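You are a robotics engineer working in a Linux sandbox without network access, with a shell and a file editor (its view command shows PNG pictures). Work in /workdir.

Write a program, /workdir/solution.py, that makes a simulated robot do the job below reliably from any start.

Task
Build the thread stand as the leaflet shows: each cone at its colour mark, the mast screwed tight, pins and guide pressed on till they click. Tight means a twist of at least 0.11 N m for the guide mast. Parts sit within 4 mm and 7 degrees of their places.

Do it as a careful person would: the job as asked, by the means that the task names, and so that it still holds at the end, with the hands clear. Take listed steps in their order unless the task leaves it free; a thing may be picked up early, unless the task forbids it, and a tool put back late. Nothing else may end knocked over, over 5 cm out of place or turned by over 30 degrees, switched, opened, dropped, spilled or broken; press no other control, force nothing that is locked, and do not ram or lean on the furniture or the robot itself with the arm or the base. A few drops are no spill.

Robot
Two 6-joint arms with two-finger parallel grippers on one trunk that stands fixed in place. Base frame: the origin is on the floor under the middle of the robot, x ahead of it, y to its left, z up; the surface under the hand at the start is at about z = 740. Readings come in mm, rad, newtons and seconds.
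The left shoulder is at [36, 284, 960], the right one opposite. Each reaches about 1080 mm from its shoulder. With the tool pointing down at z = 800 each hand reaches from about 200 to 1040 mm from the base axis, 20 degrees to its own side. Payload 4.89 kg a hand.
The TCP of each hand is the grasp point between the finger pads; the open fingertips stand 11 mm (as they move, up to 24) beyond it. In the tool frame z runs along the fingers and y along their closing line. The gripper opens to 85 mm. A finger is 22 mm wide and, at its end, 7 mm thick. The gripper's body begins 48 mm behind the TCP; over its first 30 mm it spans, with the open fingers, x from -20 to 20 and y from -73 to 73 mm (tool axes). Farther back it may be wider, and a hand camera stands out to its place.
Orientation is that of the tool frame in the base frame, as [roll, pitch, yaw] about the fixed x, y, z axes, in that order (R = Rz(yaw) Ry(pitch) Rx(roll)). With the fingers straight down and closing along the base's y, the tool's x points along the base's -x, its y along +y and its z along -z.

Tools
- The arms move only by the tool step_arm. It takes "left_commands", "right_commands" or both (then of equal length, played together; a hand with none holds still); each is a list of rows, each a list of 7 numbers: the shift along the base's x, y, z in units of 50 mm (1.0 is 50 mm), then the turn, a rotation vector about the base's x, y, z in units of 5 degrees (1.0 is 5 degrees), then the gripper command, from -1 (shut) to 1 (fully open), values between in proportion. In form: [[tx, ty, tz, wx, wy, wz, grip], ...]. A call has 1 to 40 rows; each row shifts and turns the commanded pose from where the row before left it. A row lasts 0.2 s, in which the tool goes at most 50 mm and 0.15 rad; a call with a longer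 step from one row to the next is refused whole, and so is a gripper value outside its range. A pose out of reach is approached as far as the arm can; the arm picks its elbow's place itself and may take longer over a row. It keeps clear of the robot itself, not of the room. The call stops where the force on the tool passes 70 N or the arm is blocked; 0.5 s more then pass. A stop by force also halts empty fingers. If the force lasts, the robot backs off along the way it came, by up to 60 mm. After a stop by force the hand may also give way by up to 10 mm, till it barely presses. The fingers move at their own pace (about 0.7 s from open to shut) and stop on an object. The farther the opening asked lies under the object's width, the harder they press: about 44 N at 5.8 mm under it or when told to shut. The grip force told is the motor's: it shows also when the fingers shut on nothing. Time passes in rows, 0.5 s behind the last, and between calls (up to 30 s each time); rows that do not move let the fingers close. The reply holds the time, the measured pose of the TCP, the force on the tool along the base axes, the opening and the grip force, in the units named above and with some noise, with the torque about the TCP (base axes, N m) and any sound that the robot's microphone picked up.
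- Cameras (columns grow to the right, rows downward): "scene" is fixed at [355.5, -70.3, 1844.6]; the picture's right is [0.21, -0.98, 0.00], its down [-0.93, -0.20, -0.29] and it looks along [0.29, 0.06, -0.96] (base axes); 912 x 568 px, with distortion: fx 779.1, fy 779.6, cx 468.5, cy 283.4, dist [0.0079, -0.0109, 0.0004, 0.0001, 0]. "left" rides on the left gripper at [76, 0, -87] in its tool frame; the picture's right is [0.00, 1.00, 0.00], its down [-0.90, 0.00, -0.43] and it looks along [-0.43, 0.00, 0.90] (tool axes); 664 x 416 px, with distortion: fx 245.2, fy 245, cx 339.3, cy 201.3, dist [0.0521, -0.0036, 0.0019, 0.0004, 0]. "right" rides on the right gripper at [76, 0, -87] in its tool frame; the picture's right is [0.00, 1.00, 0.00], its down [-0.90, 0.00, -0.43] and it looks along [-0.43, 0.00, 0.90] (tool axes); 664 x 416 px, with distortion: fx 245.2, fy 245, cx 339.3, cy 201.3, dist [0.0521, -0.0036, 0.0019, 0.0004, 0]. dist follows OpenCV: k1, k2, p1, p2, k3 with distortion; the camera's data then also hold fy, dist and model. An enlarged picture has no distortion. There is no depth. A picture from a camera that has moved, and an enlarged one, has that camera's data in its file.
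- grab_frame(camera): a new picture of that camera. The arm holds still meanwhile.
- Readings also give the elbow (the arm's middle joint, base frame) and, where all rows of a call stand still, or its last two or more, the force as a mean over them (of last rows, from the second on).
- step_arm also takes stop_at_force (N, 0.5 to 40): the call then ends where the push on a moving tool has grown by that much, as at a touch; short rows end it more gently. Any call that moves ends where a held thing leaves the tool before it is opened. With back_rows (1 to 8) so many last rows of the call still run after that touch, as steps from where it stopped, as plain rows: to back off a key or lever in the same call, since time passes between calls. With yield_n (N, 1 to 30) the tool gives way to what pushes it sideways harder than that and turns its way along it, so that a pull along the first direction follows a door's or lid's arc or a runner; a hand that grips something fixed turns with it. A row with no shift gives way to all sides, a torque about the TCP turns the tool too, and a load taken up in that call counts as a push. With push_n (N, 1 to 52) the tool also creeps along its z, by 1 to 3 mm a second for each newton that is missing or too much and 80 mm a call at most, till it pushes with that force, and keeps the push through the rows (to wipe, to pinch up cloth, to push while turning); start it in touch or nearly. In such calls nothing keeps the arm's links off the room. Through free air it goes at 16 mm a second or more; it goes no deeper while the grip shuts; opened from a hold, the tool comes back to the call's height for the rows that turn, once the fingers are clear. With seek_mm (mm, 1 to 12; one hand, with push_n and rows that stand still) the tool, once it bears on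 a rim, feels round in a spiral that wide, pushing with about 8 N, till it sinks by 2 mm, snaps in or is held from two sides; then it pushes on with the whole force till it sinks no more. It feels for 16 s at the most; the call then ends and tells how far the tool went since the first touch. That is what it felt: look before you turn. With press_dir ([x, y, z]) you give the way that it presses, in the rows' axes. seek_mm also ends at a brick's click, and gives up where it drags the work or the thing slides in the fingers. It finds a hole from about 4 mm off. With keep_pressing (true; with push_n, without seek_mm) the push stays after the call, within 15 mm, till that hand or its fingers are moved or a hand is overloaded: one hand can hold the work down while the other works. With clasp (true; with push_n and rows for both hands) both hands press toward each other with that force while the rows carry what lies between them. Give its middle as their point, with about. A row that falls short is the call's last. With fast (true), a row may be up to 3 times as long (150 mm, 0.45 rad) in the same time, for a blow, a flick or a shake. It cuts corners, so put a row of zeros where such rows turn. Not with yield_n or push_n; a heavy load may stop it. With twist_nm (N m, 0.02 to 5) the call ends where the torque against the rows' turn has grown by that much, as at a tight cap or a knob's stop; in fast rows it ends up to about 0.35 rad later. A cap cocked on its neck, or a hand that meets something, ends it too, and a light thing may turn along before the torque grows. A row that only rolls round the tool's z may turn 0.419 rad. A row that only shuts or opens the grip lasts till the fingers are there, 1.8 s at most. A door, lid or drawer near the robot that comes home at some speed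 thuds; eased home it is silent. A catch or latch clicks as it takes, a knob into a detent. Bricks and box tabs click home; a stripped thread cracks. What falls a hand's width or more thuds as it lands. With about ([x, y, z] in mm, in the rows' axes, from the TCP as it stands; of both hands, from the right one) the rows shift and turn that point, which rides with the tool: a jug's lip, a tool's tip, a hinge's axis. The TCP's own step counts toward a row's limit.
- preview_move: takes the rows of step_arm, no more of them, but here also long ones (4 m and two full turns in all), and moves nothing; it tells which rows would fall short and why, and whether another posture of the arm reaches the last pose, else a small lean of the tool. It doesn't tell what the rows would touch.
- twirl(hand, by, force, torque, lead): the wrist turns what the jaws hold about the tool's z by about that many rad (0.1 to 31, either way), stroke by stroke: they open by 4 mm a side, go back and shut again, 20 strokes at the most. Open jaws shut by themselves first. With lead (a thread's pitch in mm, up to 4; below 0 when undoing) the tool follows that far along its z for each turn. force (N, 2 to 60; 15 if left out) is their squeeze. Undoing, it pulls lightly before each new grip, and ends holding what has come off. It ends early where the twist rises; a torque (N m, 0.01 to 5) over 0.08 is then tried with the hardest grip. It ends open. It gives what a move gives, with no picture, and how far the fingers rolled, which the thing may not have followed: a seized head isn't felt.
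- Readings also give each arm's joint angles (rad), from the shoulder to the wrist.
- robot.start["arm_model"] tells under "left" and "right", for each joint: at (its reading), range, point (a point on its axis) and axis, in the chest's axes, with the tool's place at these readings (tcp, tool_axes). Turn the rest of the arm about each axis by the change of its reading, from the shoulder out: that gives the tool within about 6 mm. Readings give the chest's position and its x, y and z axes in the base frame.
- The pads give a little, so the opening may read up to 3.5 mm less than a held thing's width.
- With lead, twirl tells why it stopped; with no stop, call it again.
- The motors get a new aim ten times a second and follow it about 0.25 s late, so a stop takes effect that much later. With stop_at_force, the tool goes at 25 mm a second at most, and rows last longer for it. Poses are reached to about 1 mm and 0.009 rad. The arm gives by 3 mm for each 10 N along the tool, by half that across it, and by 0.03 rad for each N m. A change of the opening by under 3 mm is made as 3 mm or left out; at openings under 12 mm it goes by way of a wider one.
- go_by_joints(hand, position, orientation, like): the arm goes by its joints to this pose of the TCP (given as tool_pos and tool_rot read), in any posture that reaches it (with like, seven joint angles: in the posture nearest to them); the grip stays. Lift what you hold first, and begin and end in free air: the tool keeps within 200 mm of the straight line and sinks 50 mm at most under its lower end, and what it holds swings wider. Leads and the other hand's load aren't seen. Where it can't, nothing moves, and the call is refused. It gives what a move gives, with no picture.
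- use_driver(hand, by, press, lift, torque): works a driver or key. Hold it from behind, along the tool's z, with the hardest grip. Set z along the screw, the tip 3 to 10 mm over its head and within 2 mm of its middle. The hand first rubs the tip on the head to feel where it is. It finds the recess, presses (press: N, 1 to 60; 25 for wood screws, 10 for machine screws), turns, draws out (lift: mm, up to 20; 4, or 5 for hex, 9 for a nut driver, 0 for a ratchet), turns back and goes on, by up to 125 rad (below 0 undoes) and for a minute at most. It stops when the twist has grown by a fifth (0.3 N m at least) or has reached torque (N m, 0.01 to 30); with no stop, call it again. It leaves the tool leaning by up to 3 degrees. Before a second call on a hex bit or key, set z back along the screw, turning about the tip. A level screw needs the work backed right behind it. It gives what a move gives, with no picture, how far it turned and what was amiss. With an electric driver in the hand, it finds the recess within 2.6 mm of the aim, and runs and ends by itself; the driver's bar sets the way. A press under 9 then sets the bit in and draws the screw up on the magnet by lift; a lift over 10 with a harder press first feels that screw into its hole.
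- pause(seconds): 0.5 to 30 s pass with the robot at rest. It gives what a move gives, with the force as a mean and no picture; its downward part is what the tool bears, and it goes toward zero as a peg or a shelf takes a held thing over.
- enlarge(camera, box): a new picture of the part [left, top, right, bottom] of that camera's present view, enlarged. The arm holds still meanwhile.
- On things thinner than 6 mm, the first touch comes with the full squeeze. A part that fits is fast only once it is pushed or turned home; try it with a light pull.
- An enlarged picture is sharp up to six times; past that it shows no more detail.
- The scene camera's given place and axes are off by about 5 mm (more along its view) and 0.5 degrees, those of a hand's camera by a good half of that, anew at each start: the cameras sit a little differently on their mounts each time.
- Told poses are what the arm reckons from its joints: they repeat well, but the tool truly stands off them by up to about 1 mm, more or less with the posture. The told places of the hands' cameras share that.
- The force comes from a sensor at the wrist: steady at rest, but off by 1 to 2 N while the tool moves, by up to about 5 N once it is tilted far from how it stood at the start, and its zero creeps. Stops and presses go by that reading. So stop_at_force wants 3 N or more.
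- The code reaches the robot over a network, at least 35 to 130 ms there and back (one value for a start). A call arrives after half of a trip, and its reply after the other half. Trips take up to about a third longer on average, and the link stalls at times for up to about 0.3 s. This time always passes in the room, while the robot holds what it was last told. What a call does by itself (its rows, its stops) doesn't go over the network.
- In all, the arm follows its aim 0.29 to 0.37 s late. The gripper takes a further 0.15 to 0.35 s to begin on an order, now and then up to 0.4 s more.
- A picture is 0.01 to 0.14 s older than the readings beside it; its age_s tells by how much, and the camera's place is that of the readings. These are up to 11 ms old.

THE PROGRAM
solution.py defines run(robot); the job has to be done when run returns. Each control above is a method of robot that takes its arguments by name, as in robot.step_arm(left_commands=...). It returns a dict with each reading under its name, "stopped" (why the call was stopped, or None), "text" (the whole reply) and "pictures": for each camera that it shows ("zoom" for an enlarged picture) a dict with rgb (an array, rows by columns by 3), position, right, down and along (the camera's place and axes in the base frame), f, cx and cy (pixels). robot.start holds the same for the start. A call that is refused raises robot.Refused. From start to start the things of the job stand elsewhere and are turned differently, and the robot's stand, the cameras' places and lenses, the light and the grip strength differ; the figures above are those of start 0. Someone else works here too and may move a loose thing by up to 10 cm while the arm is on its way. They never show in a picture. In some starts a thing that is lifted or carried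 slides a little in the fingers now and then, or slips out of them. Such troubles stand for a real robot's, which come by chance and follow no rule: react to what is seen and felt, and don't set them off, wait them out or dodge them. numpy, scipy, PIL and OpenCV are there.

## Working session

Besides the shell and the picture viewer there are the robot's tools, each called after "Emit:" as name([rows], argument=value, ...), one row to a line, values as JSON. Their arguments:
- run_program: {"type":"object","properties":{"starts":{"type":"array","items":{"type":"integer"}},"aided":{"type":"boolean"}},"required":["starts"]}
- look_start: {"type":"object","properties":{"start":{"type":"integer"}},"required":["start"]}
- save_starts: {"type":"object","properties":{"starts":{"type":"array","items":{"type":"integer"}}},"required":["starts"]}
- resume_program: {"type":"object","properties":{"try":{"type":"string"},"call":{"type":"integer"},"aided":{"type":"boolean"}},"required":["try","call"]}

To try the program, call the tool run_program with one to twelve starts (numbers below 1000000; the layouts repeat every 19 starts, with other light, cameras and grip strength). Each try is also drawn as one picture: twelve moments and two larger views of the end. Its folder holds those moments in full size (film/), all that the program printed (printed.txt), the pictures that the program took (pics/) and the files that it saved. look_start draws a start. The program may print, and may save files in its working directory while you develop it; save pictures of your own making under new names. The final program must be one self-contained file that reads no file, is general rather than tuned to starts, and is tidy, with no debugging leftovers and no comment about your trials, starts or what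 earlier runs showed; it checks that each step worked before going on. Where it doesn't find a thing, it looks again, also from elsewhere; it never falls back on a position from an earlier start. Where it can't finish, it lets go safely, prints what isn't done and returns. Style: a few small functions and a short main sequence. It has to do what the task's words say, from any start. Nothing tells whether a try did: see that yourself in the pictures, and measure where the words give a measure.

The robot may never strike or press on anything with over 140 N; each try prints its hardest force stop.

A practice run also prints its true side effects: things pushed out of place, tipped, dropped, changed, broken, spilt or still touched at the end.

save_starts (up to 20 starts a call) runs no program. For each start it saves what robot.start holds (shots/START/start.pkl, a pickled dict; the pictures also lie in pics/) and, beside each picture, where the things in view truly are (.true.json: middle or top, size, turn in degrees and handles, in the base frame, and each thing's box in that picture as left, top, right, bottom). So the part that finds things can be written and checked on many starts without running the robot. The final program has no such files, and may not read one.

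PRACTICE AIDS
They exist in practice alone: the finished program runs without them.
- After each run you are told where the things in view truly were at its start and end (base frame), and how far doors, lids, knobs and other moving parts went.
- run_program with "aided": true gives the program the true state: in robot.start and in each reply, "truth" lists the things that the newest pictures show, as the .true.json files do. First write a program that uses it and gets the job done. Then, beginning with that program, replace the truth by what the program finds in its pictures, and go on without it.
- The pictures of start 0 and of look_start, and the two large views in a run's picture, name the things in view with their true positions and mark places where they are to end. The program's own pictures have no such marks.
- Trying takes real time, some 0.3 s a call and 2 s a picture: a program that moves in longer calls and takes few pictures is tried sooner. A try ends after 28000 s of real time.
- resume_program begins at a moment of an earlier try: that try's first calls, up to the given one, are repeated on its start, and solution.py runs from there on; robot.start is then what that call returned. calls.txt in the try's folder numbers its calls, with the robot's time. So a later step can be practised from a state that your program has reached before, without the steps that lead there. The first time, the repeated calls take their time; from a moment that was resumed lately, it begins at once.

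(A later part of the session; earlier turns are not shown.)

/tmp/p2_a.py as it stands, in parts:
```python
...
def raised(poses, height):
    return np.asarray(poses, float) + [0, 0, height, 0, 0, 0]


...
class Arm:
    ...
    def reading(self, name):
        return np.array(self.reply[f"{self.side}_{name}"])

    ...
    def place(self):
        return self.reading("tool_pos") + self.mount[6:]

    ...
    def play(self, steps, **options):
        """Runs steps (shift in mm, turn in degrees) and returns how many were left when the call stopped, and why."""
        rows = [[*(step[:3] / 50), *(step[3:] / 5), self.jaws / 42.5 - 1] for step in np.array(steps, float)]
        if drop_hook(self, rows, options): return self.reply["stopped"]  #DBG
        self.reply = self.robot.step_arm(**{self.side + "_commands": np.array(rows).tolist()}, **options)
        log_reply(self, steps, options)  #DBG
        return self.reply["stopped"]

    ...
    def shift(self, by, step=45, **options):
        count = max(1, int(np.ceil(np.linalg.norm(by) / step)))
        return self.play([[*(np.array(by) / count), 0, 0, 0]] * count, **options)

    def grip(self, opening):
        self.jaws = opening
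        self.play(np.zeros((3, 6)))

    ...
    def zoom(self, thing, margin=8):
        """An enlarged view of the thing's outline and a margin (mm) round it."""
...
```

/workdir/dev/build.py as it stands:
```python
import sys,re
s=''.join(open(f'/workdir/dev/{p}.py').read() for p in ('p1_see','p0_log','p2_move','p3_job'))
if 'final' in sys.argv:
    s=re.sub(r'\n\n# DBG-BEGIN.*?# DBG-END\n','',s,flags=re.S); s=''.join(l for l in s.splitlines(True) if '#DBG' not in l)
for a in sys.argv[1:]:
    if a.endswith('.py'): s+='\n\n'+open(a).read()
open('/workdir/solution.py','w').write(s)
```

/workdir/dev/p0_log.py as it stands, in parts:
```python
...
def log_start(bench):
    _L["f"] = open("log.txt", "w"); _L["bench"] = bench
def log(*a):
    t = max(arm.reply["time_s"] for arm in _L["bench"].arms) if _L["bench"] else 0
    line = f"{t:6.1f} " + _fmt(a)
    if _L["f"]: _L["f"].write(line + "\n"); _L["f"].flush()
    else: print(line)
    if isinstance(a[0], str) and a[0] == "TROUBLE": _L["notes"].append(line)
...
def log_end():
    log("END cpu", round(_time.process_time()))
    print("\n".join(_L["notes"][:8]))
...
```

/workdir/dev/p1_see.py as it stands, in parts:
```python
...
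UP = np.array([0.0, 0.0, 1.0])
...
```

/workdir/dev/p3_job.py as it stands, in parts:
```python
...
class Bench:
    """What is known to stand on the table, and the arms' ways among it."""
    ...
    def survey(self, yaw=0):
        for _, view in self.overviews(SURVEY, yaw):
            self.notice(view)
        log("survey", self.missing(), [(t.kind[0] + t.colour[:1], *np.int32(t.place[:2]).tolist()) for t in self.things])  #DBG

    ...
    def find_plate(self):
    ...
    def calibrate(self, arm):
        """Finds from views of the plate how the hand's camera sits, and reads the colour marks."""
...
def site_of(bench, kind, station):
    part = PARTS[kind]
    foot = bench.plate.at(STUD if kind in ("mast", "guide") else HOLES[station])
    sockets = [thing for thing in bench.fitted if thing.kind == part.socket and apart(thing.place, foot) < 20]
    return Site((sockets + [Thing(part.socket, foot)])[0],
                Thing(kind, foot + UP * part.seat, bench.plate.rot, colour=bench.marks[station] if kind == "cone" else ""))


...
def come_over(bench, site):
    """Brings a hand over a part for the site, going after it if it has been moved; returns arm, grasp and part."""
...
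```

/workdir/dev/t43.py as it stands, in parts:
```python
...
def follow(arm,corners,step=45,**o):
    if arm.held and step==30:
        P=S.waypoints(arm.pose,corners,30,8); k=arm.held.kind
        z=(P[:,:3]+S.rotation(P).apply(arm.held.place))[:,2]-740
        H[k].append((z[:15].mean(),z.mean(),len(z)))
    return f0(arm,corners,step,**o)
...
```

```bash
cd /workdir/runs; for s in 305 307 313; do echo "--- $s"; sed -n "/== ('guide/,\$p" 022_start$s/log.txt | grep -v "aimed\|truth\|ease\|postures" | cut -c1-150 | head -24; done
```

```text
--- 305
1382.8 == ('guide', 1)
1382.8 grasp guide left [574.9 -494.1 766.8  40.2  44.0  0.0] -217
1388.9 drag right [567.8 -487.2 790.0 -15.0  0.0  0.0] [-29.0  7.8  0.0] [0.8 1.8 0.0] 0.81
1399.4   touch [-0.1 2.0 1.3] [-1.0 0.7 5.0]
1402.3   dragged [-27.2  9.6  1.2] [1.8 0.0 3.4]
1403.8 grasp guide right [546.7 -484.5 766.8  40.5  44.0  0.0] -217
1404.9 drag right [539.6 -477.6 790.0 -15.0  0.0  0.0] [-29.0  7.8  0.0] [-0.0 0.3 0.0] 0.72
1414.1   touch [0.7 -0.3 1.2] [1.4 1.6 5.1]
1417.1   dragged [-27.7  6.7  1.5] [0.6 -1.3 5.6]
1418.6 grasp guide right [517.7 -476.5 766.8  40.0  44.0  0.0] -15
1418.6 way [0.0 0.0 0.0 0.0 0.0 0.0] [517.7 -476.5 826.8  40.0  44.0  0.0] 3
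1422.0 seen [527.9 -474.3 740.0] [5.7 -1.7 0.0] 0.1 0.54
1422.0 grasp guide right [523.4 -478.1 766.8  40.1  44.0  0.0] -217
1426.2 drag right [516.3 -471.2 790.0 -15.0  0.0  0.0] [-29.0  7.8  0.0] [-1.3 1.1 0.0] 0.78
1436.2   touch [-0.9 1.4 1.1] [-0.8 0.4 5.8]
1439.1   dragged [-29.8  9.2 -0.6] [1.1 -0.6 -0.6]
1440.7 grasp guide right [493.2 -469.2 766.8  39.6  44.0  0.0] -217
1441.7 drag right [486.1 -462.3 790.0 -15.0  0.0  0.0] [-29.0  7.8  0.0] [15.2 -2.6 0.0] 0.71
1451.1   touch [15.1 -2.2 -0.3] [-2.3 -1.3 5.3]
1454.0   dragged [-13.3  5.0 -2.4] [0.9 -0.6 -0.6]
1455.6 grasp guide right [479.3 -463.9 766.8  37.6  44.0  0.0] -217
1456.6 drag right [472.3 -457.2 790.0 -15.0  0.0  0.0] [-29.0  7.8  0.0] [18.0 -4.2 0.0] 0.56
1466.6   touch [16.6 -3.6 -6.3] [-6.8 0.6 5.3]
1469.5   dragged [-10.5  4.0 -7.5] [0.5 -0.6 -0.3]
--- 307
1558.2 == ('guide', 1)
1558.2 grasp guide left [534.7 -184.6 766.8 -62.0  44.0  0.0] 2
1562.9 seen [538.9 -187.4 740.0] [1.4 2.5 0.0] -0.0 0.53
1567.1 low [0.7 -0.4 0.3 0.2 0.1 0.1] [0.2 -0.5 0.0] 0.09
1567.1 harness the guide is not between the jaws
1571.4 grasp guide left [538.9 -187.4 768.0 118.0  0.0  0.0] 36
1579.8 seen [539.2 -187.8 740.0] [0.3 -0.4 0.0] 0.1 0.77
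1584.2 low [0.3 -0.2 0.2 -0.0 -0.1 0.4] [0.3 0.1 0.0] 0.72
1588.8 way [0.0 0.0 0.0 0.0 0.0 0.0] [744.2  89.5 1002.1  0.1  -0.0  0.4] -3
1592.7 socket [2.4 0.9 0.0] 0.19
1592.7 held [1.9 -0.7 -0.6][0.1 0.9 -0.3] 0.69 | [2.0 -0.6 -0.0][0.1 0.5 -0.3] 0.69 | 
1599.4 tap (0, 0) [0.5 0.5 -1.4] [2.7 -0.4 5.3]
1601.0 tap (0, 0) [1.4 0.4 -7.6] [4.1 -0.7 1.2]
1603.3   reply left snap None [726.3 66.2 956.3  0.5  1.2  0.2] [1.3 1.0 24.8] 25.8 31.1
1603.3 press [726.3 66.2 956.3] snap [1.3 1.0 24.8]
1609.6 CONFIRM guide [1.9 0.4 -0.7] [0.0 0.0 0.1] 0.8 1
1613.1 END cpu 98
--- 313
 933.3 == ('guide', 1)
 933.3 grasp guide right [556.0 -413.3 766.8 -29.0  44.0  0.0] 3
 937.4 seen [557.5 -416.4 740.0] [-3.7 -0.2 0.0] -1.0 0.56
 941.6 low [0.2 -0.3 -0.4 -0.0 0.0 0.1] [2.1 1.4 0.0] 0.08
 941.6 harness the guide is not between the jaws
 946.0 grasp guide right [557.5 -416.4 768.0 150.0  0.0  0.0] 35
 952.8 seen [557.0 -417.1 740.0] [-0.5 -0.7 0.0] 0.3 0.84
 957.2 low [0.6 -0.2 -0.4 0.0 0.2 -0.1] [0.2 0.1 0.0] 0.83
 967.9 socket [0.6 0.5 0.0] 0.77
 967.9 held [0.8 0.5 -0.8][0.1 0.6 -0.3] 0.72 | [0.9 0.5 -0.0][0.2 -0.2 -0.3] 0.71 | 
 972.9 tap (0, 0) [0.2 0.0 -1.9] [-1.2 -0.6 1.5]
 974.7 tap (0, 0) [-0.2 -0.1 -2.8] [-0.2 -1.5 -0.3]
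 977.0   reply right snap None [771.8 -135.5 956.5  0.6  0.6  -0.3] [-5.3 -3.9 25.4] 26.1 27.9
 977.0 press [771.8 -135.5 956.5] snap [-5.3 -3.9 25.4]
 983.2 CONFIRM guide [-0.3 0.3 -0.5] [0.0 0.0 0.2] 0.83 1
 986.9 END cpu 56
```

```bash
cd /workdir/runs && for s in 304 310 309; do echo "--- $s"; sed -n "/== ('guide/,\$p" 022_start$s/log.txt | grep -v "aimed\|ease\|postures" | awk '!/stray/ || $NF+0>0 && $0 ~ / 0\.[4-9][0-9]* +\[/' | cut -c1-150 | head -22; done
```

```text
--- 304
1116.3 == ('guide', 1)
1116.3 grasp guide left [533.6 -318.4 766.8 -179.7  44.0  0.0] -221
1119.9 drag left [516.1 -315.3 790.0 -15.0  0.0  0.0] [-29.0  7.8  0.0] [1.7 -5.7 0.0] 0.8
1129.9   touch [1.1 -6.3 0.3] [-1.4 0.6 3.7]
1132.8   dragged [-26.0  1.3  0.3] [0.8 0.6 3.2]
1134.3 grasp guide left [506.3 -316.4 766.8 -180.3  44.0  0.0] -221
1135.3 drag left [488.8 -313.3 790.0 -15.0  0.0  0.0] [-29.0  7.8  0.0] [1.6 0.2 0.0] 0.8
1144.7   touch [1.4 -0.2 0.1] [-1.6 1.4 3.7]
1147.5   dragged [-26.3  7.1  0.2] [1.0 -0.7 2.8]
1149.1 grasp guide left [479.0 -308.4 766.8 -180.2  44.0  0.0] -221
1150.0 drag left [461.5 -305.3 790.0 -15.0  0.0  0.0] [-29.0  7.8  0.0] [0.6 -0.5 0.0] 0.78
1159.5   touch [0.5 0.1 0.3] [-1.4 0.8 4.1]
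1162.4   dragged [-26.9  7.1  0.2] [1.2 -0.4 3.9]
1163.9   reply left thud, thud None [433.0 -297.6 847.6 -15.1  0.1  -0.1] [-0.5 0.3 -0.9] 0.0 30.8
1163.9 grasp guide left [450.6 -301.2 766.8 -180.2  44.0  0.0] -221
1164.9 drag left [433.1 -298.1 790.0 -15.0  0.0  0.0] [-29.0  7.8  0.0] [4.4 -0.0 0.0] 0.06
1285.9 harness the next guide is not to be found
1665.5 TROUBLE the next guide is not to be found
1670.3 plate [(([0.3, 0.4, 0.0]), 0.93), (([0.4, 0.3, 0.0]), 0.95), (([0.4, 0.2, 0.0]), 0.95)]
2074.6 TROUBLE the next guide is not to be found
2079.4 plate [(([0.3, 0.3, 0.0]), 0.93), (([0.3, 0.2, 0.0]), 0.95), (([0.4, 0.1, 0.0]), 0.95)]
2465.7 TROUBLE the next guide is not to be found
--- 310
1487.5 == ('guide', 1)
1487.5 grasp guide left [548.6 -239.4 766.8 170.8  44.0  0.0] -221
1491.2 drag left [531.1 -235.4 790.0 -15.0  0.0  0.0] [-29.0  7.8  0.0] [3.7 2.5 0.0] 0.83
1501.1   touch [4.3 2.6 0.2] [-1.2 0.6 4.6]
1504.0   dragged [-23.6  9.9  0.2] [1.0 -0.7 4.3]
1505.6 grasp guide left [523.3 -229.1 766.8 170.8  44.0  0.0] -221
1506.6 drag left [505.8 -225.1 790.0 -15.0  0.0  0.0] [-29.0  7.8  0.0] [0.7 -0.5 0.0] 0.82
1516.2   touch [1.2 -0.4 0.3] [-0.5 0.5 4.3]
1519.1   dragged [-26.7  7.5  0.3] [2.0 -0.2 4.6]
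1520.6 grasp guide left [495.0 -221.9 766.8 170.8  44.0  0.0] -221
1521.6 drag left [477.5 -217.8 790.0 -15.0  0.0  0.0] [-29.0  7.8  0.0] [0.2 0.2 0.0] 0.82
1531.3   touch [0.4 -0.2 0.2] [-1.1 0.3 5.1]
1534.2   dragged [-27.8  7.0  0.3] [0.9 -0.3 3.1]
1535.8   reply left thud None [449.3 -210.1 848.3 -14.7  -0.2  -0.1] [-0.3 0.1 -0.5] 0.0 24.5
1535.8 grasp guide left [466.2 -213.9 766.8 170.8  44.0  0.0] -221
1536.8 drag left [448.7 -209.8 790.0 -15.0  0.0  0.0] [-29.0  7.8  0.0] [0.1 -9.0 0.0] 0.09
1540.5   truth guide [-427.3 -261.8 -745.6] tilt 165 yaw -91.0
1540.5   truth guide [-418.3 -216.8 -745.6] tilt 165 yaw -91.0
1540.5   truth guide [-288.3 -281.8 -766.6] tilt 165 yaw -91.0
1540.5   truth guide [-363.3 -302.8 -766.6] tilt 165 yaw -91.0
1553.5   truth guide [-626.1 -718.7 -745.6] tilt 165 yaw -91.0
1553.5   truth guide [-658.3 -747.8 -745.6] tilt 165 yaw -91.0
--- 309
4903.9 == ('guide', 1)
4903.9 grasp guide right [453.8 -266.0 766.8 -14.3  44.0  0.0] -216
4908.0 drag right [447.9 -264.4 790.0 -15.0  0.0  0.0] [-29.0  7.8  0.0] [1.8 3.1 0.0] 0.69
4917.7   touch [2.1 2.4 0.5] [0.0 -2.0 7.6]
4920.6   dragged [-25.6  9.9  0.5] [3.0 -2.1 6.4]
4922.0 grasp guide right [426.6 -255.2 766.8 -13.9  44.0  0.0] -216
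4922.9 drag right [420.8 -253.5 790.0 -15.0  0.0  0.0] [-29.0  7.8  0.0] [0.1 -0.3 0.0] 0.56
4931.8   touch [0.0 0.2 0.7] [-0.1 -2.0 7.7]
4934.7   dragged [-27.1  7.6  0.5] [3.4 -2.3 6.3]
4936.1 grasp guide right [397.7 -247.8 766.8 -12.9  44.0  0.0] -216
4937.1 drag right [391.8 -246.0 790.0 -15.0  0.0  0.0] [-29.0  7.8  0.0] [0.7 -0.2 0.0] 0.51
4946.1   touch [0.9 0.2 0.6] [0.3 -2.2 7.7]
4948.9   dragged [-26.9  7.9  0.7] [2.7 -2.5 7.0]
4950.4 grasp guide left [369.4 -240.2 766.8 -12.4  44.0  0.0] -2
4957.4 seen [377.6 -242.5 740.0] [2.4 -1.0 0.0] -2.0 0.54
4961.5 low [0.8 -0.1 0.7 -0.1 0.0 0.5] [1.5 -0.3 0.0] 0.06
4961.5 harness the guide is not between the jaws
4965.7 grasp guide right [377.6 -242.5 768.0 165.5  0.0  0.0] 32
4974.6 seen [377.0 -243.6 740.0] [-0.6 -1.1 0.0] 0.6 0.81
4978.8 low [0.1 0.3 1.1 -0.5 -0.2 -0.2] [0.4 0.3 0.0] 0.8
4983.1 way [0.0 0.0 0.0 0.0 0.0 0.0] [692.7  36.9 1003.0  -0.5  -0.2  -0.2] -2
4983.1 TROUBLE no clear way
```

```bash
cd /workdir/runs && for s in 307 309 310; do echo "--- $s"; sed -n "/== ('dish', 0/,/== ('pad', 0/p" 022_start$s/log.txt | grep -v "aimed\|ease\|postures\| low \|socket\|slid\| way " | awk '!/stray/ || $0 ~ / 0\.[4-9][0-9]* +\[/' | cut -c1-140 | head -42; done
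```

```text
--- 307
 149.7 == ('dish', 0)
 149.7 grasp dish left [802.3 64.4 763.7 75.0 44.0  0.0] 23
 153.9 gone pad [650.1 304.1 740.0]
 153.9   truth dish [-0.6 0.7 0.8] tilt 0 yaw -84.0
 153.9 seen [804.1 70.4 740.0] [0.2 0.3 0.0] 0.0 0.66
 158.0   truth dish [-0.7 0.4 0.8] tilt 0 yaw -84.0
 176.7 set dish [522.6 -22.6 795.0] [-0.2 0.9 -0.4] [518.2  2.3 791.6 99.5 -68.0 -0.6]
 179.9 DROPPED inverted
 185.1   truth dish [-1.9 1.9 5.8] tilt 170 yaw 66.0
 185.1 stray dish [533.3  8.9 745.0] 1.0 -> True [533.2  8.3 745.0] 0 0.71 [122.2]
 185.1 new dish [533.2  8.3 750.0] 0.71
 185.1 grasp dish left [528.1 11.2 762.7 -30.0 44.0  0.0] 30
 188.4   truth dish [-1.9 2.5 5.8] tilt 170 yaw 66.0
 188.4 seen [536.9  7.4 750.0] [3.7 -0.8 0.0] 0.0 0.38
 193.7   truth dish [-5.6 3.3 5.8] tilt 170 yaw 66.0
 214.8 set dish [521.5 -13.2 788.6] [0.2 -0.9 0.4] [519.0  1.2 791.6 98.8 -67.9 -1.2]
 223.2 plate [(([0.5, 0.5, 0.0]), 0.91), (([0.5, 0.4, 0.0]), 0.94), (([0.4, 0.3, 0.0]), 0.93)]
 225.7   truth dish [-1.5 1.6 8.8] tilt 0 yaw 140.0
 225.7 stray dish [522.9 18.1 745.0] 1.0 -> False [522.6 19.2 745.0] 0 0.77 [134.7]
 225.7 new dish [522.6 19.2 740.0] 0.77
 225.7 grasp dish left [522.6 19.2 762.0 -30.0  0.0  0.0] 21
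 228.2   truth dish [-5.8 3.6 8.8] tilt 0 yaw 140.0
 228.2 seen [526.8 15.7 740.0] [4.2 -3.5 0.0] 0.0 0.46
 232.4   truth dish [-5.5 4.1 8.8] tilt 0 yaw 140.0
 240.8   truth pin [-0.9 0.3 0.8] tilt 0 yaw -15.0
 240.8   truth dish [-9.9 2.6 8.9] tilt 1 yaw 154.0
 240.8 held [-4.0 0.1 1.0][0.2 -4.9 0.0] 0.47 | [-3.3 0.1 0.0][0.3 -5.9 -0.0] 0.46 | 
 245.3 tap (0, 0) [-0.8 -0.4 -5.2] [0.3 -0.3 0.3]
 251.6   truth dish [-79.9  4.3 -9.2] tilt 156 yaw 17.0
 251.6 CONFIRM dish [-0.3 0.2 -0.2] [0.0 0.0 0.0] 0.13 1
 254.5   truth dish [-79.9  4.3 -9.2] tilt 156 yaw 17.0
 254.5 CONFIRM dish [-0.4 -0.9 -0.3] [0.0 0.0 0.0] 0.13 1
 254.5 TROUBLE the dish is not at its place
 259.8 plate [(([0.6, 0.5, 0.0]), 0.9), (([0.4, 0.3, 0.0]), 0.93), (([0.4, 0.2, 0.0]), 0.94)]
 261.6   truth dish [-1.1 -2.2 11.8] tilt 156 yaw 17.0
 261.6 stray dish [576.5 167.0 745.0] 0.67 -> True [576.2 168.7 745.0] 0 0.47 [73.5]
 266.8   truth dish [-1.1 6.8 11.8] tilt 156 yaw 17.0
 269.0   truth dish [0.5 4.3 11.8] tilt 156 yaw 17.0
 281.4 new dish [576.2 168.7 750.0] 0.47
 281.4 grasp dish right [570.3 168.7 762.7  0.0 44.0  0.0] 28
 284.9   truth dish [-0.9 -4.0 11.8] tilt 156 yaw 17.0
 284.9 seen [584.3 163.8 750.0] [8.1 -4.9 0.0] 0.0 0.34
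--- 309
 150.6 == ('dish', 0)
 150.6 grasp dish left [467.6 -101.6 763.7  0.0  44.0  0.0] 37
 152.3   truth dish [-3.7 0.3 0.2] tilt 0 yaw -35.0
 152.3 seen [474.7 -102.0 740.0] [1.2 -0.4 0.0] 0.0 0.79
 156.3   truth dish [-1.7 -0.0 0.2] tilt 0 yaw -35.0
 175.3 set dish [470.4 83.8 769.7] [-0.2 0.9 -0.4] [466.2 108.3 767.3 99.7 -67.9 -0.2]
 178.4 DROPPED inverted
 183.3   truth dish [-0.0 -0.4 5.2] tilt 170 yaw -35.0
 183.3 stray dish [459.0 116.3 745.0] 1.0 -> True [459.7 116.9 745.0] 0 0.7 [137.6]
 183.3 new dish [459.7 116.9 750.0] 0.7
 183.3 grasp dish left [459.7 111.0 762.7 90.0 44.0  0.0] 27
 188.1 gone pad [547.4 539.6 740.0]
 188.1   truth dish [-0.7 -1.0 5.2] tilt 170 yaw -35.0
 188.1 seen [460.6 122.6 750.0] [0.9 5.7 0.0] 0.0 0.45
 193.4   truth dish [-1.6 -6.7 5.2] tilt 170 yaw -35.0
 210.5 set dish [467.7 94.9 763.7] [0.2 -0.9 0.4] [465.2 109.0 765.0 101.1 -68.0  1.1]
 218.7 plate [(([0.0, 0.5, 0.0]), 0.97), (([0.2, 0.5, 0.0]), 0.98), (([0.2, 0.4, 0.0]), 0.99)]
 221.0   truth dish [1.0 -1.7 6.2] tilt 13 yaw 31.0
 221.0 stray dish [470.0 125.6 745.0] 1.0 -> False [472.1 125.8 745.0] 0 0.73 [126.1]
 221.0 new dish [472.1 125.8 740.0] 0.73
 221.0 grasp dish left [472.1 125.8 762.0 -60.0  0.0  0.0] 24
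 224.0   truth dish [-1.0 3.1 6.2] tilt 13 yaw 31.0
 224.0 seen [472.6 120.4 740.0] [0.5 -5.4 0.0] 0.0 0.56
 227.9   truth dish [-1.6 3.5 6.2] tilt 13 yaw 31.0
 236.3   truth pin [-1.0 -0.1 0.2] tilt 0 yaw -25.0
 236.3   truth dish [-4.1 1.0 6.4] tilt 13 yaw 76.0
 236.3 held [0.8 -0.1 0.1][0.0 6.0 0.0] 0.54 | [0.9 -0.1 0.0][-0.0 6.0 -0.0] 0.54 | 
 240.4 tap (0, 0) [-0.2 -0.2 -4.2] [-0.1 -0.7 2.5]
 246.4   truth dish [-12.0 11.9 23.2] tilt 78 yaw 46.0
 246.4 CONFIRM dish [-1.1 1.8 -0.1] [0.0 0.0 0.0] 0.21 1
 248.9   truth dish [-12.0 11.9 23.2] tilt 78 yaw 46.0
 248.9 CONFIRM dish [0.6 0.5 -1.9] [0.0 0.0 0.0] 0.16 1
 248.9 TROUBLE the dish is not at its place
 253.9 plate [(([0.0, 0.3, 0.0]), 0.95), (([0.0, 0.4, 0.0]), 0.98), (([-0.0, 0.5, 0.0]), 0.99)]
 255.8   truth dish [-4.4 13.9 23.2] tilt 78 yaw 46.0
 262.0   truth dish [-8.8 9.1 23.2] tilt 78 yaw 46.0
 263.9   truth dish [-7.0 6.4 23.2] tilt 78 yaw 46.0
 276.4 grasp dish left [452.0 318.5 762.0  0.0  0.0  0.0] 36
 281.5   truth dish [-0.9 0.5 0.2] tilt 0 yaw 147.0
 281.5 seen [452.4 319.3 740.0] [0.4 0.8 0.0] 0.0 0.87
 285.6   truth dish [-1.4 -0.3 0.2] tilt 0 yaw 147.0
 295.1   truth pin [-2.0 -0.7 0.2] tilt 0 yaw -25.0
--- 310
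 155.5 == ('dish', 0)
 155.5 grasp dish left [520.3 20.2 763.7  0.0 44.0  0.0] 37
 157.9   truth dish [-2.3 0.7 0.4] tilt 0 yaw 141.0
 157.9 seen [526.5 21.6 740.0] [0.4 1.4 0.0] 0.0 0.8
 162.1   truth dish [-1.3 0.1 0.4] tilt 0 yaw 141.0
 182.2 set dish [490.0 88.9 769.2] [-0.2 0.9 -0.4] [485.7 112.8 765.7 99.6 -68.1 -0.6]
 185.5 DROPPED inverted
 190.6   truth dish [-5.9 0.5 0.4] tilt 180 yaw 171.0
 190.6 stray dish [483.2 115.2 745.0] 0.83 -> True [479.0 115.5 745.0] 0 0.79 [170.5]
 190.6 new dish [479.0 115.5 750.0] 0.79
 190.6 grasp dish left [473.1 115.5 762.7  0.0 44.0  0.0] 36
 193.3   truth dish [-1.8 0.2 0.4] tilt 180 yaw 171.0
 193.3 seen [478.4 115.6 750.0] [-0.6 0.1 0.0] 0.0 0.87
 198.8   truth dish [-1.1 0.0 0.4] tilt 180 yaw 171.0
 219.2 set dish [488.4 97.5 763.3] [0.2 -0.9 0.4] [485.9 112.0 766.9 99.9 -68.0  0.2]
 227.6 plate [(([0.5, 0.3, 0.0]), 0.98), (([0.4, 0.3, 0.0]), 0.99), (([0.4, 0.2, 0.0]), 0.98)]
 229.6   truth dish [-3.3 -1.3 0.4] tilt 0 yaw 118.0
 229.6 stray dish [483.5 122.0 745.0] 0.94 -> False [481.7 121.0 745.0] 0 0.86 [168.0]
 229.6 new dish [481.7 121.0 740.0] 0.86
 229.6 grasp dish left [623.0 243.5 762.0  0.0  0.0  0.0] 40
 232.4   truth dish [-1.4 0.2 0.4] tilt 0 yaw 98.0
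 232.4 seen [623.0 244.9 740.0] [-0.0 1.4 0.0] 0.0 0.81
 236.7   truth dish [-1.8 -0.2 0.4] tilt 0 yaw 98.0
 244.8   truth pin [-1.3 0.2 0.4] tilt 0 yaw -27.0
 244.8   truth dish [-0.7 0.2 0.3] tilt 0 yaw 83.0
 244.8 held [1.3 0.3 -0.7][0.1 -0.5 -0.0] 0.82 | [0.8 0.3 -0.0][0.1 0.2 0.0] 0.81 | 
 251.1 tap (0, 0) [0.4 0.2 -4.7] [0.0 0.2 -0.2]
 257.2   truth dish [-1.3 0.2 0.4] tilt 0 yaw 86.0
 257.2 CONFIRM dish [0.3 0.0 -0.0] [0.0 0.0 0.0] 0.7 1
 257.2 == ('dish', 1)
 257.2 grasp dish left [481.7 121.0 762.0  0.0  0.0  0.0] 39
 259.3   truth dish [-2.3 1.3 0.4] tilt 0 yaw 118.0
 259.3 seen [481.5 120.5 740.0] [-0.2 -0.5 0.0] 0.0 0.81
 263.5   truth dish [-1.3 0.1 0.4] tilt 0 yaw 118.0
 276.9 DROPPED lean [102.85472874492287, -70, 26]
 282.9   truth dish [0.2 3.2 11.4] tilt 22 yaw 43.0
 282.9 stray dish [773.0 -53.5 745.0] 0.94 -> False [775.2 -53.5 745.0] 0 0.69 [44.2]
 282.9 new dish [775.2 -53.5 740.0] 0.69
 282.9 grasp dish left [775.2 -53.5 762.0  0.0  0.0  0.0] 29
 285.5   truth dish [-5.7 0.4 11.4] tilt 22 yaw 43.0
 285.5 seen [778.9 -50.1 740.0] [3.7 3.4 0.0] 0.0 0.4
 289.7   truth dish [-5.7 -0.2 11.4] tilt 22 yaw 43.0
```

```bash
cd /workdir/runs && for s in 304 305 307 310 313; do echo "--- $s"; sed -n "/== ('pad', 0/,/== ('mast/p" 022_start$s/log.txt | grep  "DROPPED\|stray\|seen\|TROUB\|grasp\|CONF\|set " | awk '!/stray/ || n++<5; /DROPPED/{n=0}' | cut -c1-120 | head -16; done; python3 - <<'E'
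import glob,re,collections,numpy as np
S=collections.defaultdict(list)
for d in glob.glob('/workdir/runs/01[589]_*'):
    for l in open(d+'/log.txt'):
        if ' == ' in l: k=l.split("'")[1]
        if ' seen ' in l: S[k].append(float(l.split()[-1]))
for k,v in S.items(): print(k,len(v),np.percentile(v,[1,3,10,50]))
E
```

```text
--- 304
 408.6 grasp pad left [803.2 -92.4 764.3 -15.0  0.0  0.0] 40
 410.6 seen [804.1 -96.4 740.0] [0.9 -4.0 0.0] 0.0 0.68
 425.9 DROPPED lean [50, 153.28559442498866, 26]
 432.2 stray pad [702.0 61.0 744.0] 0.42 -> False [711.5 76.0 744.0] 0 0.33 [63.0]
 432.2 stray pad [694.5 48.0 765.0] 0.39 -> False [700.5 65.7 765.0] 0 0.31 [71.1]
 435.5 stray pad [703.0 68.0 744.0] 0.51 -> False [706.6 62.2 744.0] 0 0.44 [49.4]
 441.2 stray pad [705.1 70.3 744.0] 0.43 -> False [711.0 62.1 744.0] 0 0.37 [52.5]
 453.7 grasp pad right [706.6 62.2 764.3  0.0  0.0  0.0] -180
 473.9 grasp pad left [558.0 265.1 764.3 30.0  0.0  0.0] 39
 476.4 seen [557.1 265.9 740.0] [-0.9 0.7 0.0] 0.0 0.76
 486.7 TROUBLE the pad is not in the jaws
 494.2 CONFIRM pad [-1.5 0.0 -1.8] [0.0 0.0 0.0] 0.41 0.0
 496.5 CONFIRM pad [-1.1 1.7 1.6] [0.0 0.0 0.0] 0.45 0.0
 496.5 TROUBLE the pad is not at its place
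 504.5 stray pad [598.0 182.5 744.0] 1.0 -> False [597.6 182.2 744.0] 0 0.8 [156.6]
 504.5 grasp pad left [597.6 182.2 764.3  0.0  0.0  0.0] 39
--- 305
 480.8 stray pad [615.5 378.5 744.0] 1.0 -> False [615.8 378.8 744.0] 0 0.88 [317.4]
 480.8 grasp pad left [574.0 88.5 764.3  0.0  0.0  0.0] 40
 483.5 seen [575.0 87.7 740.0] [1.0 -0.8 0.0] 0.0 0.72
 498.2 DROPPED lean [-20, 149.12700357469765, 26]
 506.1 stray pad [732.5 115.5 744.0] 0.41 -> False [734.6 110.6 744.0] 0 0.52 [24.0]
 508.0 stray pad [737.8 112.2 744.0] 0.37 -> False [739.7 110.6 744.0] 0 0.45 [22.4]
 526.2 grasp pad right [734.6 110.6 764.3  0.0  0.0  0.0] -180
 546.8 grasp pad left [734.7 154.0 764.3 -75.0  0.0  0.0] 36
 554.0 stray pad [737.0 114.5 744.0] 0.39 -> False [733.9 110.3 744.0] 0 0.43 [24.1]
 556.0 stray pad [732.5 117.5 744.0] 0.46 -> False [739.5 108.0 744.0] 0 0.44 [19.9]
 558.9 stray pad [744.5 111.5 744.0] 0.36 -> False [738.7 122.2 744.0] 0 0.44 [33.8]
 576.1 grasp pad right [611.5 270.0 764.3 -15.0  0.0  0.0] 39
 580.6 seen [611.6 271.3 740.0] [0.1 1.3 0.0] 0.0 0.77
 605.8 CONFIRM pad [-1.5 0.0 0.6] [0.0 0.0 0.0] 0.52 0.83
 605.8 grasp pad right [739.5 108.0 764.3  0.0  0.0  0.0] -180
 626.6 grasp pad left [736.1 142.3 764.3 -90.0  0.0  0.0] 37
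--- 307
 590.4 grasp pad left [503.5 30.0 764.3 -15.0  0.0  0.0] 40
 592.2 seen [503.9 28.9 740.0] [0.4 -1.1 0.0] 0.0 0.64
 607.5 DROPPED lean [-61.54425795633257, 47, 26]
 613.5 stray pad [597.5 116.5 744.0] 0.69 -> False [594.3 115.8 744.0] 0 0.39 [46.6]
 618.8 stray pad [597.5 105.5 744.0] 0.52 -> False [596.4 99.2 744.0] 0 0.21 [39.0]
 627.8 stray pad [596.9 125.3 744.0] 0.43 -> False [594.7 134.2 744.0] 0 0.16 [37.0]
 631.4 grasp pad right [643.4 303.0 765.6  0.0  8.0  0.0] 38
 636.6 seen [648.7 302.8 740.0] [2.7 -0.2 0.0] 0.0 0.65
 661.8 CONFIRM pad [0.2 0.6 2.5] [0.0 0.0 0.0] 0.54 0.83
 661.8 grasp pad right [594.3 115.8 764.3  0.0  0.0  0.0] -180
 671.0 stray pad [597.5 116.0 744.0] 0.66 -> False [593.0 117.2 744.0] 0 0.38 [46.9]
 689.8 grasp pad right [593.0 117.2 764.3 30.0  0.0  0.0] -181
 698.2 stray pad [596.8 114.5 744.0] 0.66 -> False [593.1 113.9 744.0] 0 0.44 [48.7]
 716.8 grasp pad right [593.1 113.9 764.3 -15.0  0.0  0.0] -181
 744.3 grasp pad right [594.3 115.6 764.3  0.0  0.0  0.0] -180
 771.8 grasp pad right [593.8 117.5 764.3 30.0  0.0  0.0] -181
--- 310
 549.7 stray pad [798.5 503.6 744.0] 1.0 -> False [799.4 505.0 744.0] 0 0.85 [221.0]
 549.7 grasp pad left [582.5 419.5 764.3  0.0  0.0  0.0] 40
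 553.1 seen [585.4 420.7 740.0] [2.9 1.2 0.0] 0.0 0.78
 571.7 DROPPED lean [98.43223307860895, 70, 26]
 577.9 stray pad [755.3 92.3 744.0] 0.64 -> False [760.4 91.8 744.0] 0 0.49 [78.0]
 585.4 stray pad [753.5 84.5 744.0] 0.63 -> False [757.4 77.0 744.0] 0 0.28 [78.9]
 588.1 stray pad [459.0 364.5 744.0] 0.96 -> False [458.8 364.8 744.0] 0 0.82 [290.9]
 588.1 grasp pad left [458.8 364.8 764.3  0.0  0.0  0.0] 40
 590.5 seen [458.3 364.8 740.0] [-0.5 0.0 0.0] 0.0 0.68
 616.9 CONFIRM pad [0.1 -0.1 2.5] [0.0 0.0 0.0] 0.55 0.83
 621.2 stray pad [759.5 92.0 744.0] 0.75 -> False [760.1 91.6 744.0] 0 0.51 [77.7]
 628.6 stray pad [752.2 81.5 744.0] 0.58 -> False [757.5 76.9 744.0] 0 0.28 [79.1]
 640.1 grasp pad right [760.1 91.6 764.3  0.0  0.0  0.0] -180
 661.9 grasp pad left [781.6 112.7 764.3  0.0  0.0  0.0] 38
 683.9 grasp pad right [757.6 88.5 764.3 -15.0  0.0  0.0] -181
 702.9 grasp pad left [782.0 113.0 764.3  0.0  0.0  0.0] 39
--- 313
 459.2 grasp pad left [569.5 -50.4 764.3 -150.0  0.0  0.0] 38
 462.9 seen [569.0 -49.4 740.0] [-0.5 1.0 0.0] 0.0 0.75
 479.9 DROPPED lean [95.75940853283377, 70, 26]
 504.1 grasp pad right [617.5 63.0 764.3  0.0  0.0  0.0] 40
 507.8 seen [619.1 62.0 740.0] [1.6 -1.0 0.0] 0.0 0.75
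 516.4 TROUBLE the pad is not in the jaws
 548.2 grasp pad right [619.1 62.0 764.3  0.0  0.0  0.0] 39
 552.9 seen [618.2 62.0 740.0] [-0.9 -0.0 0.0] 0.0 0.76
 578.0 CONFIRM pad [-0.3 -0.1 1.6] [0.0 0.0 0.0] 0.53 0.83
 604.0 grasp pad left [637.6 367.5 764.3  0.0  0.0  0.0] 36
 609.9 seen [637.2 364.8 740.0] [-0.4 -2.7 0.0] 0.0 0.77
 641.2 grasp pad left [637.2 364.8 764.3  0.0  0.0  0.0] 37
 647.2 seen [636.5 365.0 740.0] [-0.7 0.2 0.0] 0.0 0.78
 655.8 TROUBLE the pad is not in the jaws
 683.2 grasp pad left [636.5 365.0 764.3  0.0  0.0  0.0] 35
 690.1 seen [636.4 364.8 740.0] [-0.1 -0.1 0.0] 0.0 0.76
pin 145 [0.1764 0.2964 0.39   0.62  ]
dish 100 [0.1986 0.21   0.229  0.805 ]
pad 69 [0.64   0.6504 0.68   0.74  ]
holder 76 [0.415 0.42  0.49  0.645]
mast 36 [0.34  0.34  0.345 0.645]
cone 78 [0.6454 0.65   0.667  0.75  ]
guide 31 [0.639 0.657 0.66  0.79 ]
```

```bash
cd /workdir/runs && for s in 304 313; do grep -B4 "TROUBLE the pad is not in" 022_start$s/log.txt | grep -v truth | cut -c1-170; done; echo; sed -n '/ 661.8 grasp/,+8p' 022_start307/log.txt | cut -c1-140;  sed -n '/ 526.2 grasp/,+9p' 022_start305/log.txt | cut -c1-140; cd ../dev; python3 fits.py 022_start307:613.0 022_start305:506.0 022_start310:577.0 022_start310:282.0 022_start310:285.0 022_start307:188.0
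```

```text
 476.4 seen [557.1 265.9 740.0] [-0.9 0.7 0.0] 0.0 0.76
 480.3 low [-0.5 0.3 0.2 0.1 0.3 0.0] [0.1 -0.0 0.0] 0.61
 486.7   reply left None stopped in row 7 (left hand): the held thing left the tool; the commanded pose is now the measured one [627.0 119.8 819.4 30.1 -0.2 -0.0] [-0.7 0
 486.7 TROUBLE the pad is not in the jaws
--
 510.6 low [-0.4 0.3 0.4 -0.1 -0.0 -0.1] [0.1 -0.2 0.0] 0.56
 513.8   reply left None stopped in row 3 (left hand): the held thing left the tool; the commanded pose is now the measured one [597.3 182.1 763.9 -0.1 -0.0 -0.1] [-0.7 0
 516.8   reply left None stopped in row 1 (left hand): the held thing left the tool; the commanded pose is now the measured one [596.9 182.0 818.2 -0.1  0.2 -0.1] [0.3 1.
 516.8 TROUBLE the pad is not in the jaws
 511.8 low [0.3 -0.2 0.6 -0.2 0.2 0.1] [0.0 -0.3 0.0] 0.62
 514.2   reply right None stopped in row 3 (right hand): the held thing left the tool; the commanded pose is now the measured one [619.3 61.7 764.7 -0.2  0.2  0.1] [-0.2 
 515.4   reply right None stopped in row 3 (right hand): the held thing left the tool; the commanded pose is now the measured one [619.1 61.5 793.8 -0.2  0.3  0.2] [-0.7 
 516.4 TROUBLE the pad is not in the jaws
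--
 651.3 low [0.6 -0.4 0.6 -0.0 0.2 0.2] [0.1 0.1 0.0] 0.54
 653.7   reply left None stopped in row 3 (left hand): the held thing left the tool; the commanded pose is now the measured one [636.9 364.4 763.7 -0.0  0.2  0.2] [0.1 0.
 654.9   reply left None stopped in row 3 (left hand): the held thing left the tool; the commanded pose is now the measured one [636.4 364.4 793.0 -0.0  0.2  0.2] [-0.4 0
 655.8 TROUBLE the pad is not in the jaws
--
 694.2 low [0.9 0.1 0.5 0.1 0.2 0.1] [-0.2 0.3 0.0] 0.54
 696.6   reply left None stopped in row 3 (left hand): the held thing left the tool; the commanded pose is now the measured one [637.0 364.8 764.7  0.1  0.2  0.1] [0.2 0.
 697.8   reply left None stopped in row 3 (left hand): the held thing left the tool; the commanded pose is now the measured one [636.9 364.7 794.4  0.1  0.4  0.2] [0.3 0.
 698.7 TROUBLE the pad is not in the jaws

 661.8 grasp pad right [594.3 115.8 764.3  0.0  0.0  0.0] -180
 669.0   truth pad [-2.9 -2.0 16.8] tilt 41 yaw 44.0
 669.0 drag left [582.3 115.8 772.0  0.0  0.0  0.0] [-30.0 -0.0  0.0] [2.8 -2.1 0.0] 0.29
 671.0   truth pad [-6.1 -2.2 16.8] tilt 41 yaw 44.0
 671.0   postures [0.38]
 671.0 stray pad [597.5 116.0 744.0] 0.66 -> False [593.0 117.2 744.0] 0 0.38 [46.9]
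 689.8 new pad [593.0 117.2 740.0] 0.38
 689.8 grasp pad right [593.0 117.2 764.3 30.0  0.0  0.0] -181
 696.2   truth pad [-1.6 -3.4 16.8] tilt 41 yaw 44.0
 526.2 grasp pad right [734.6 110.6 764.3  0.0  0.0  0.0] -180
 533.0   truth pad [0.8 7.5 14.5] tilt 38 yaw -17.0
 533.0 drag left [734.6 122.6 772.0 90.0  0.0  0.0] [0.0 30.0 0.0] [0.1 13.4 0.0] 0.32
 542.5   touch [0.4 13.6 8.1] [-1.7 -0.3 3.1]
 545.3   dragged [0.3 43.9 6.3] [0.2 -0.2 0.6]
 546.8 grasp pad left [734.7 154.0 764.3 -75.0  0.0  0.0] 36
 551.8 gone pad [734.7 154.0 740.0]
 554.0   truth pad [-1.6 3.5 14.5] tilt 38 yaw -17.0
 554.0   postures [0.43]
 554.0 stray pad [737.0 114.5 744.0] 0.39 -> False [733.9 110.3 744.0] 0 0.43 [24.1]
```

View /workdir/view/m.png

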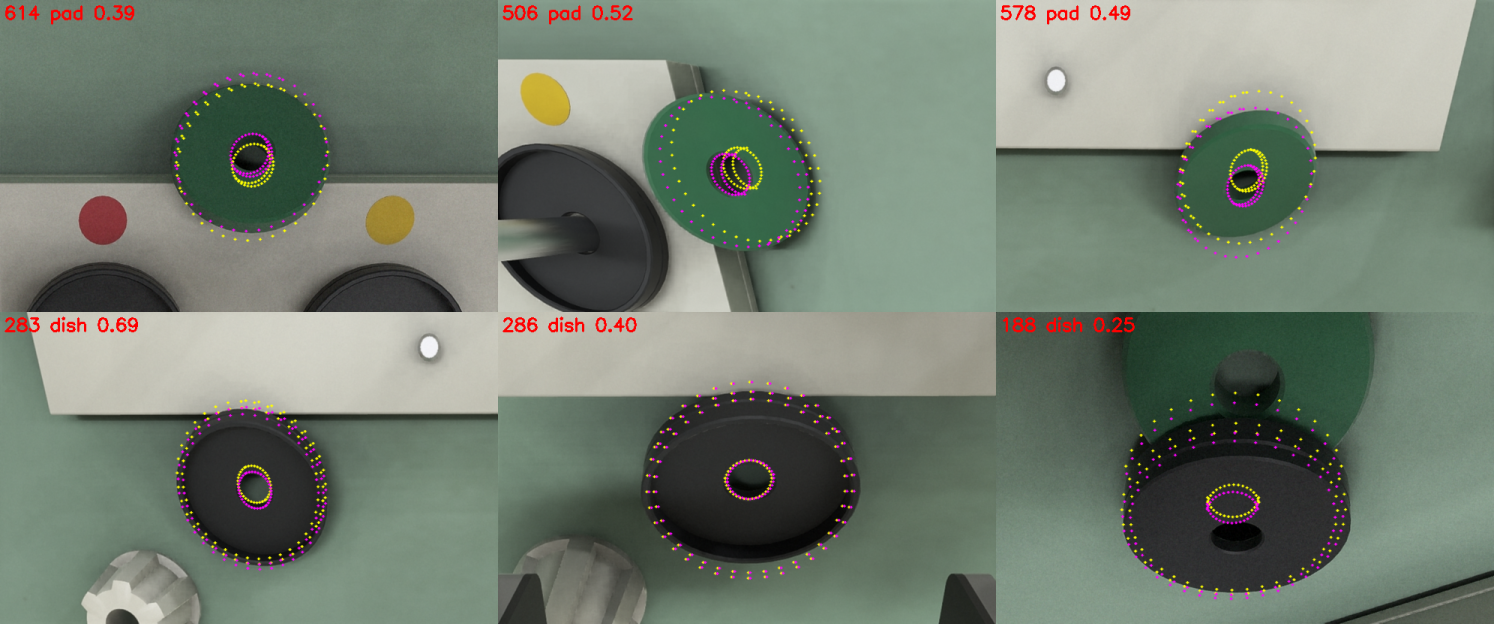

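```bash
cd /workdir/runs && python3 - <<'E'
import glob,re,collections
for d in sorted(glob.glob('019_*')+glob.glob('02[012]_*')):
    L=open(d+'/log.txt').read().split('\n'); k=''
    for i,l in enumerate(L):
        if ' grasp ' in l: k=l.split()[2]
        if ' low ' in l and k=='pad':
            ev=[]
            for m in L[i+1:i+6]:
                if 'reply' in m and 'left the tool' in m:
                    v=re.findall(r'\[(.*?)\]',m); ev.append((round(float(m[:6])-float(l[:6]),1),v[0].split()[2],*m.split()[-2:]))
                elif 'TROUBLE' in m: ev.append('LOST'); break
                elif 'socket' in m or ' == ' in m or 'DROPPED' in m: break
            if ev: print(d[:3],d[9:],ev)
            else: print('.',end='')
E
grep -n "" 022_start313/calls.txt | sed -n '1,3p'; awk '$0 ~ /51[0-6]\.[0-9]/' 022_start313/calls.txt | cut -c1-200 | head
```

```text
............019 214 [(2.3, '764.6', '42.5', '3.4'), (3.5, '794.0', '41.6', '0.0'), 'LOST']
.................019 219 ['LOST']
......021 304 [(4.0, '794.3', '41.2', '0.1'), 'LOST']
021 305 [(3.7, '777.7', '41.8', '6.0')]
021 305 [(2.5, '764.6', '44.6', '16.1')]
........022 304 [(6.4, '819.4', '40.3', '0.0'), 'LOST']
022 304 [(3.2, '763.9', '50.1', '1.2'), (6.2, '818.2', '41.7', '0.0'), 'LOST']
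022 304 [(3.0, '763.5', '47.6', '16.0'), (4.0, '785.8', '42.8', '5.7')]
022 304 ['LOST']
022 304 ['LOST']
022 304 ['LOST']
022 304 ['LOST']
....022 309 [(2.6, '764.2', '42.4', '2.5'), (4.0, '794.0', '41.5', '0.1')]
022 309 [(2.4, '764.0', '42.8', '5.2')]
.....022 313 [(2.4, '764.7', '42.9', '5.1'), (3.6, '793.8', '41.7', '0.0'), 'LOST']
.022 313 [(2.4, '763.6', '42.0', '7.1'), (3.6, '792.9', '40.8', '0.1')]
022 313 [(2.4, '763.7', '42.0', '7.3'), (3.6, '793.0', '41.1', '0.0'), 'LOST']
022 313 [(2.4, '764.7', '42.3', '5.7'), (3.6, '794.4', '41.7', '0.0'), 'LOST']
.1:1 2.4 s step_arm
2:2 4.3 s step_arm
3:3 4.4 s grab_frame
306 511.8 s step_arm
307 511.9 s enlarge
308 514.2 s step_arm
309 515.4 s step_arm
310 516.4 s step_arm
```

```bash
cd /workdir/dev && cat > x7.py <<'E'
def run(robot):
    bench = Bench(robot); log_start(bench)
    bench.find_plate(); bench.survey(); bench.mapped = True
    for arm in bench.arms[::-1]: bench.calibrate(arm)
    site = site_of(bench, "pad", 1); site.socket.place = site.socket.place.copy()
    variants = [("41", [41], 0), ("36", [36], 0), ("0", [0], 0), ("41low", [41], -1.3), ("41two", [54, 41], 0)]
    shots = 0
    for n in range(30):
        name, grips, dz = variants[n % 5]
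        try:
            arm, pose, thing = come_over(bench, site)
            pose = raised(pose, dz)
            arm.follow([raised(pose, arm.place[2] - pose[2]), pose], step=8, stop_at_force=8)
            z = arm.place[2]; out = []
            def note(): out.append((int(bool(arm.reply["stopped"])), round(float(arm.reading("opening")), 1), round(float(arm.reading("grip_force")), 1)))
            for g in grips: arm.grip(g)
            note()
            if arm.reply["stopped"] and shots < 4: shots += 1; arm.zoom(thing, 20); log("SHOT")
            arm.shift(UP * 30, step=10); note()
            arm.play([[0, 30, 0, 0, 0, 0]] * 2 + [[0, -30, 0, 0, 0, 0]] * 2); note()
            log("PAD", name, arm.side, round(z, 1), out, "LOST" * (out[-1][2] < 1))
            arm.shift(pose[:3] + UP - arm.place, step=10); arm.grip(72); arm.shift(UP * 60)
        except Trouble as t:
            log("TROUBLE", t); break
    log_end()
E
python3 build.py x7.py
```

```text
(no output)
```

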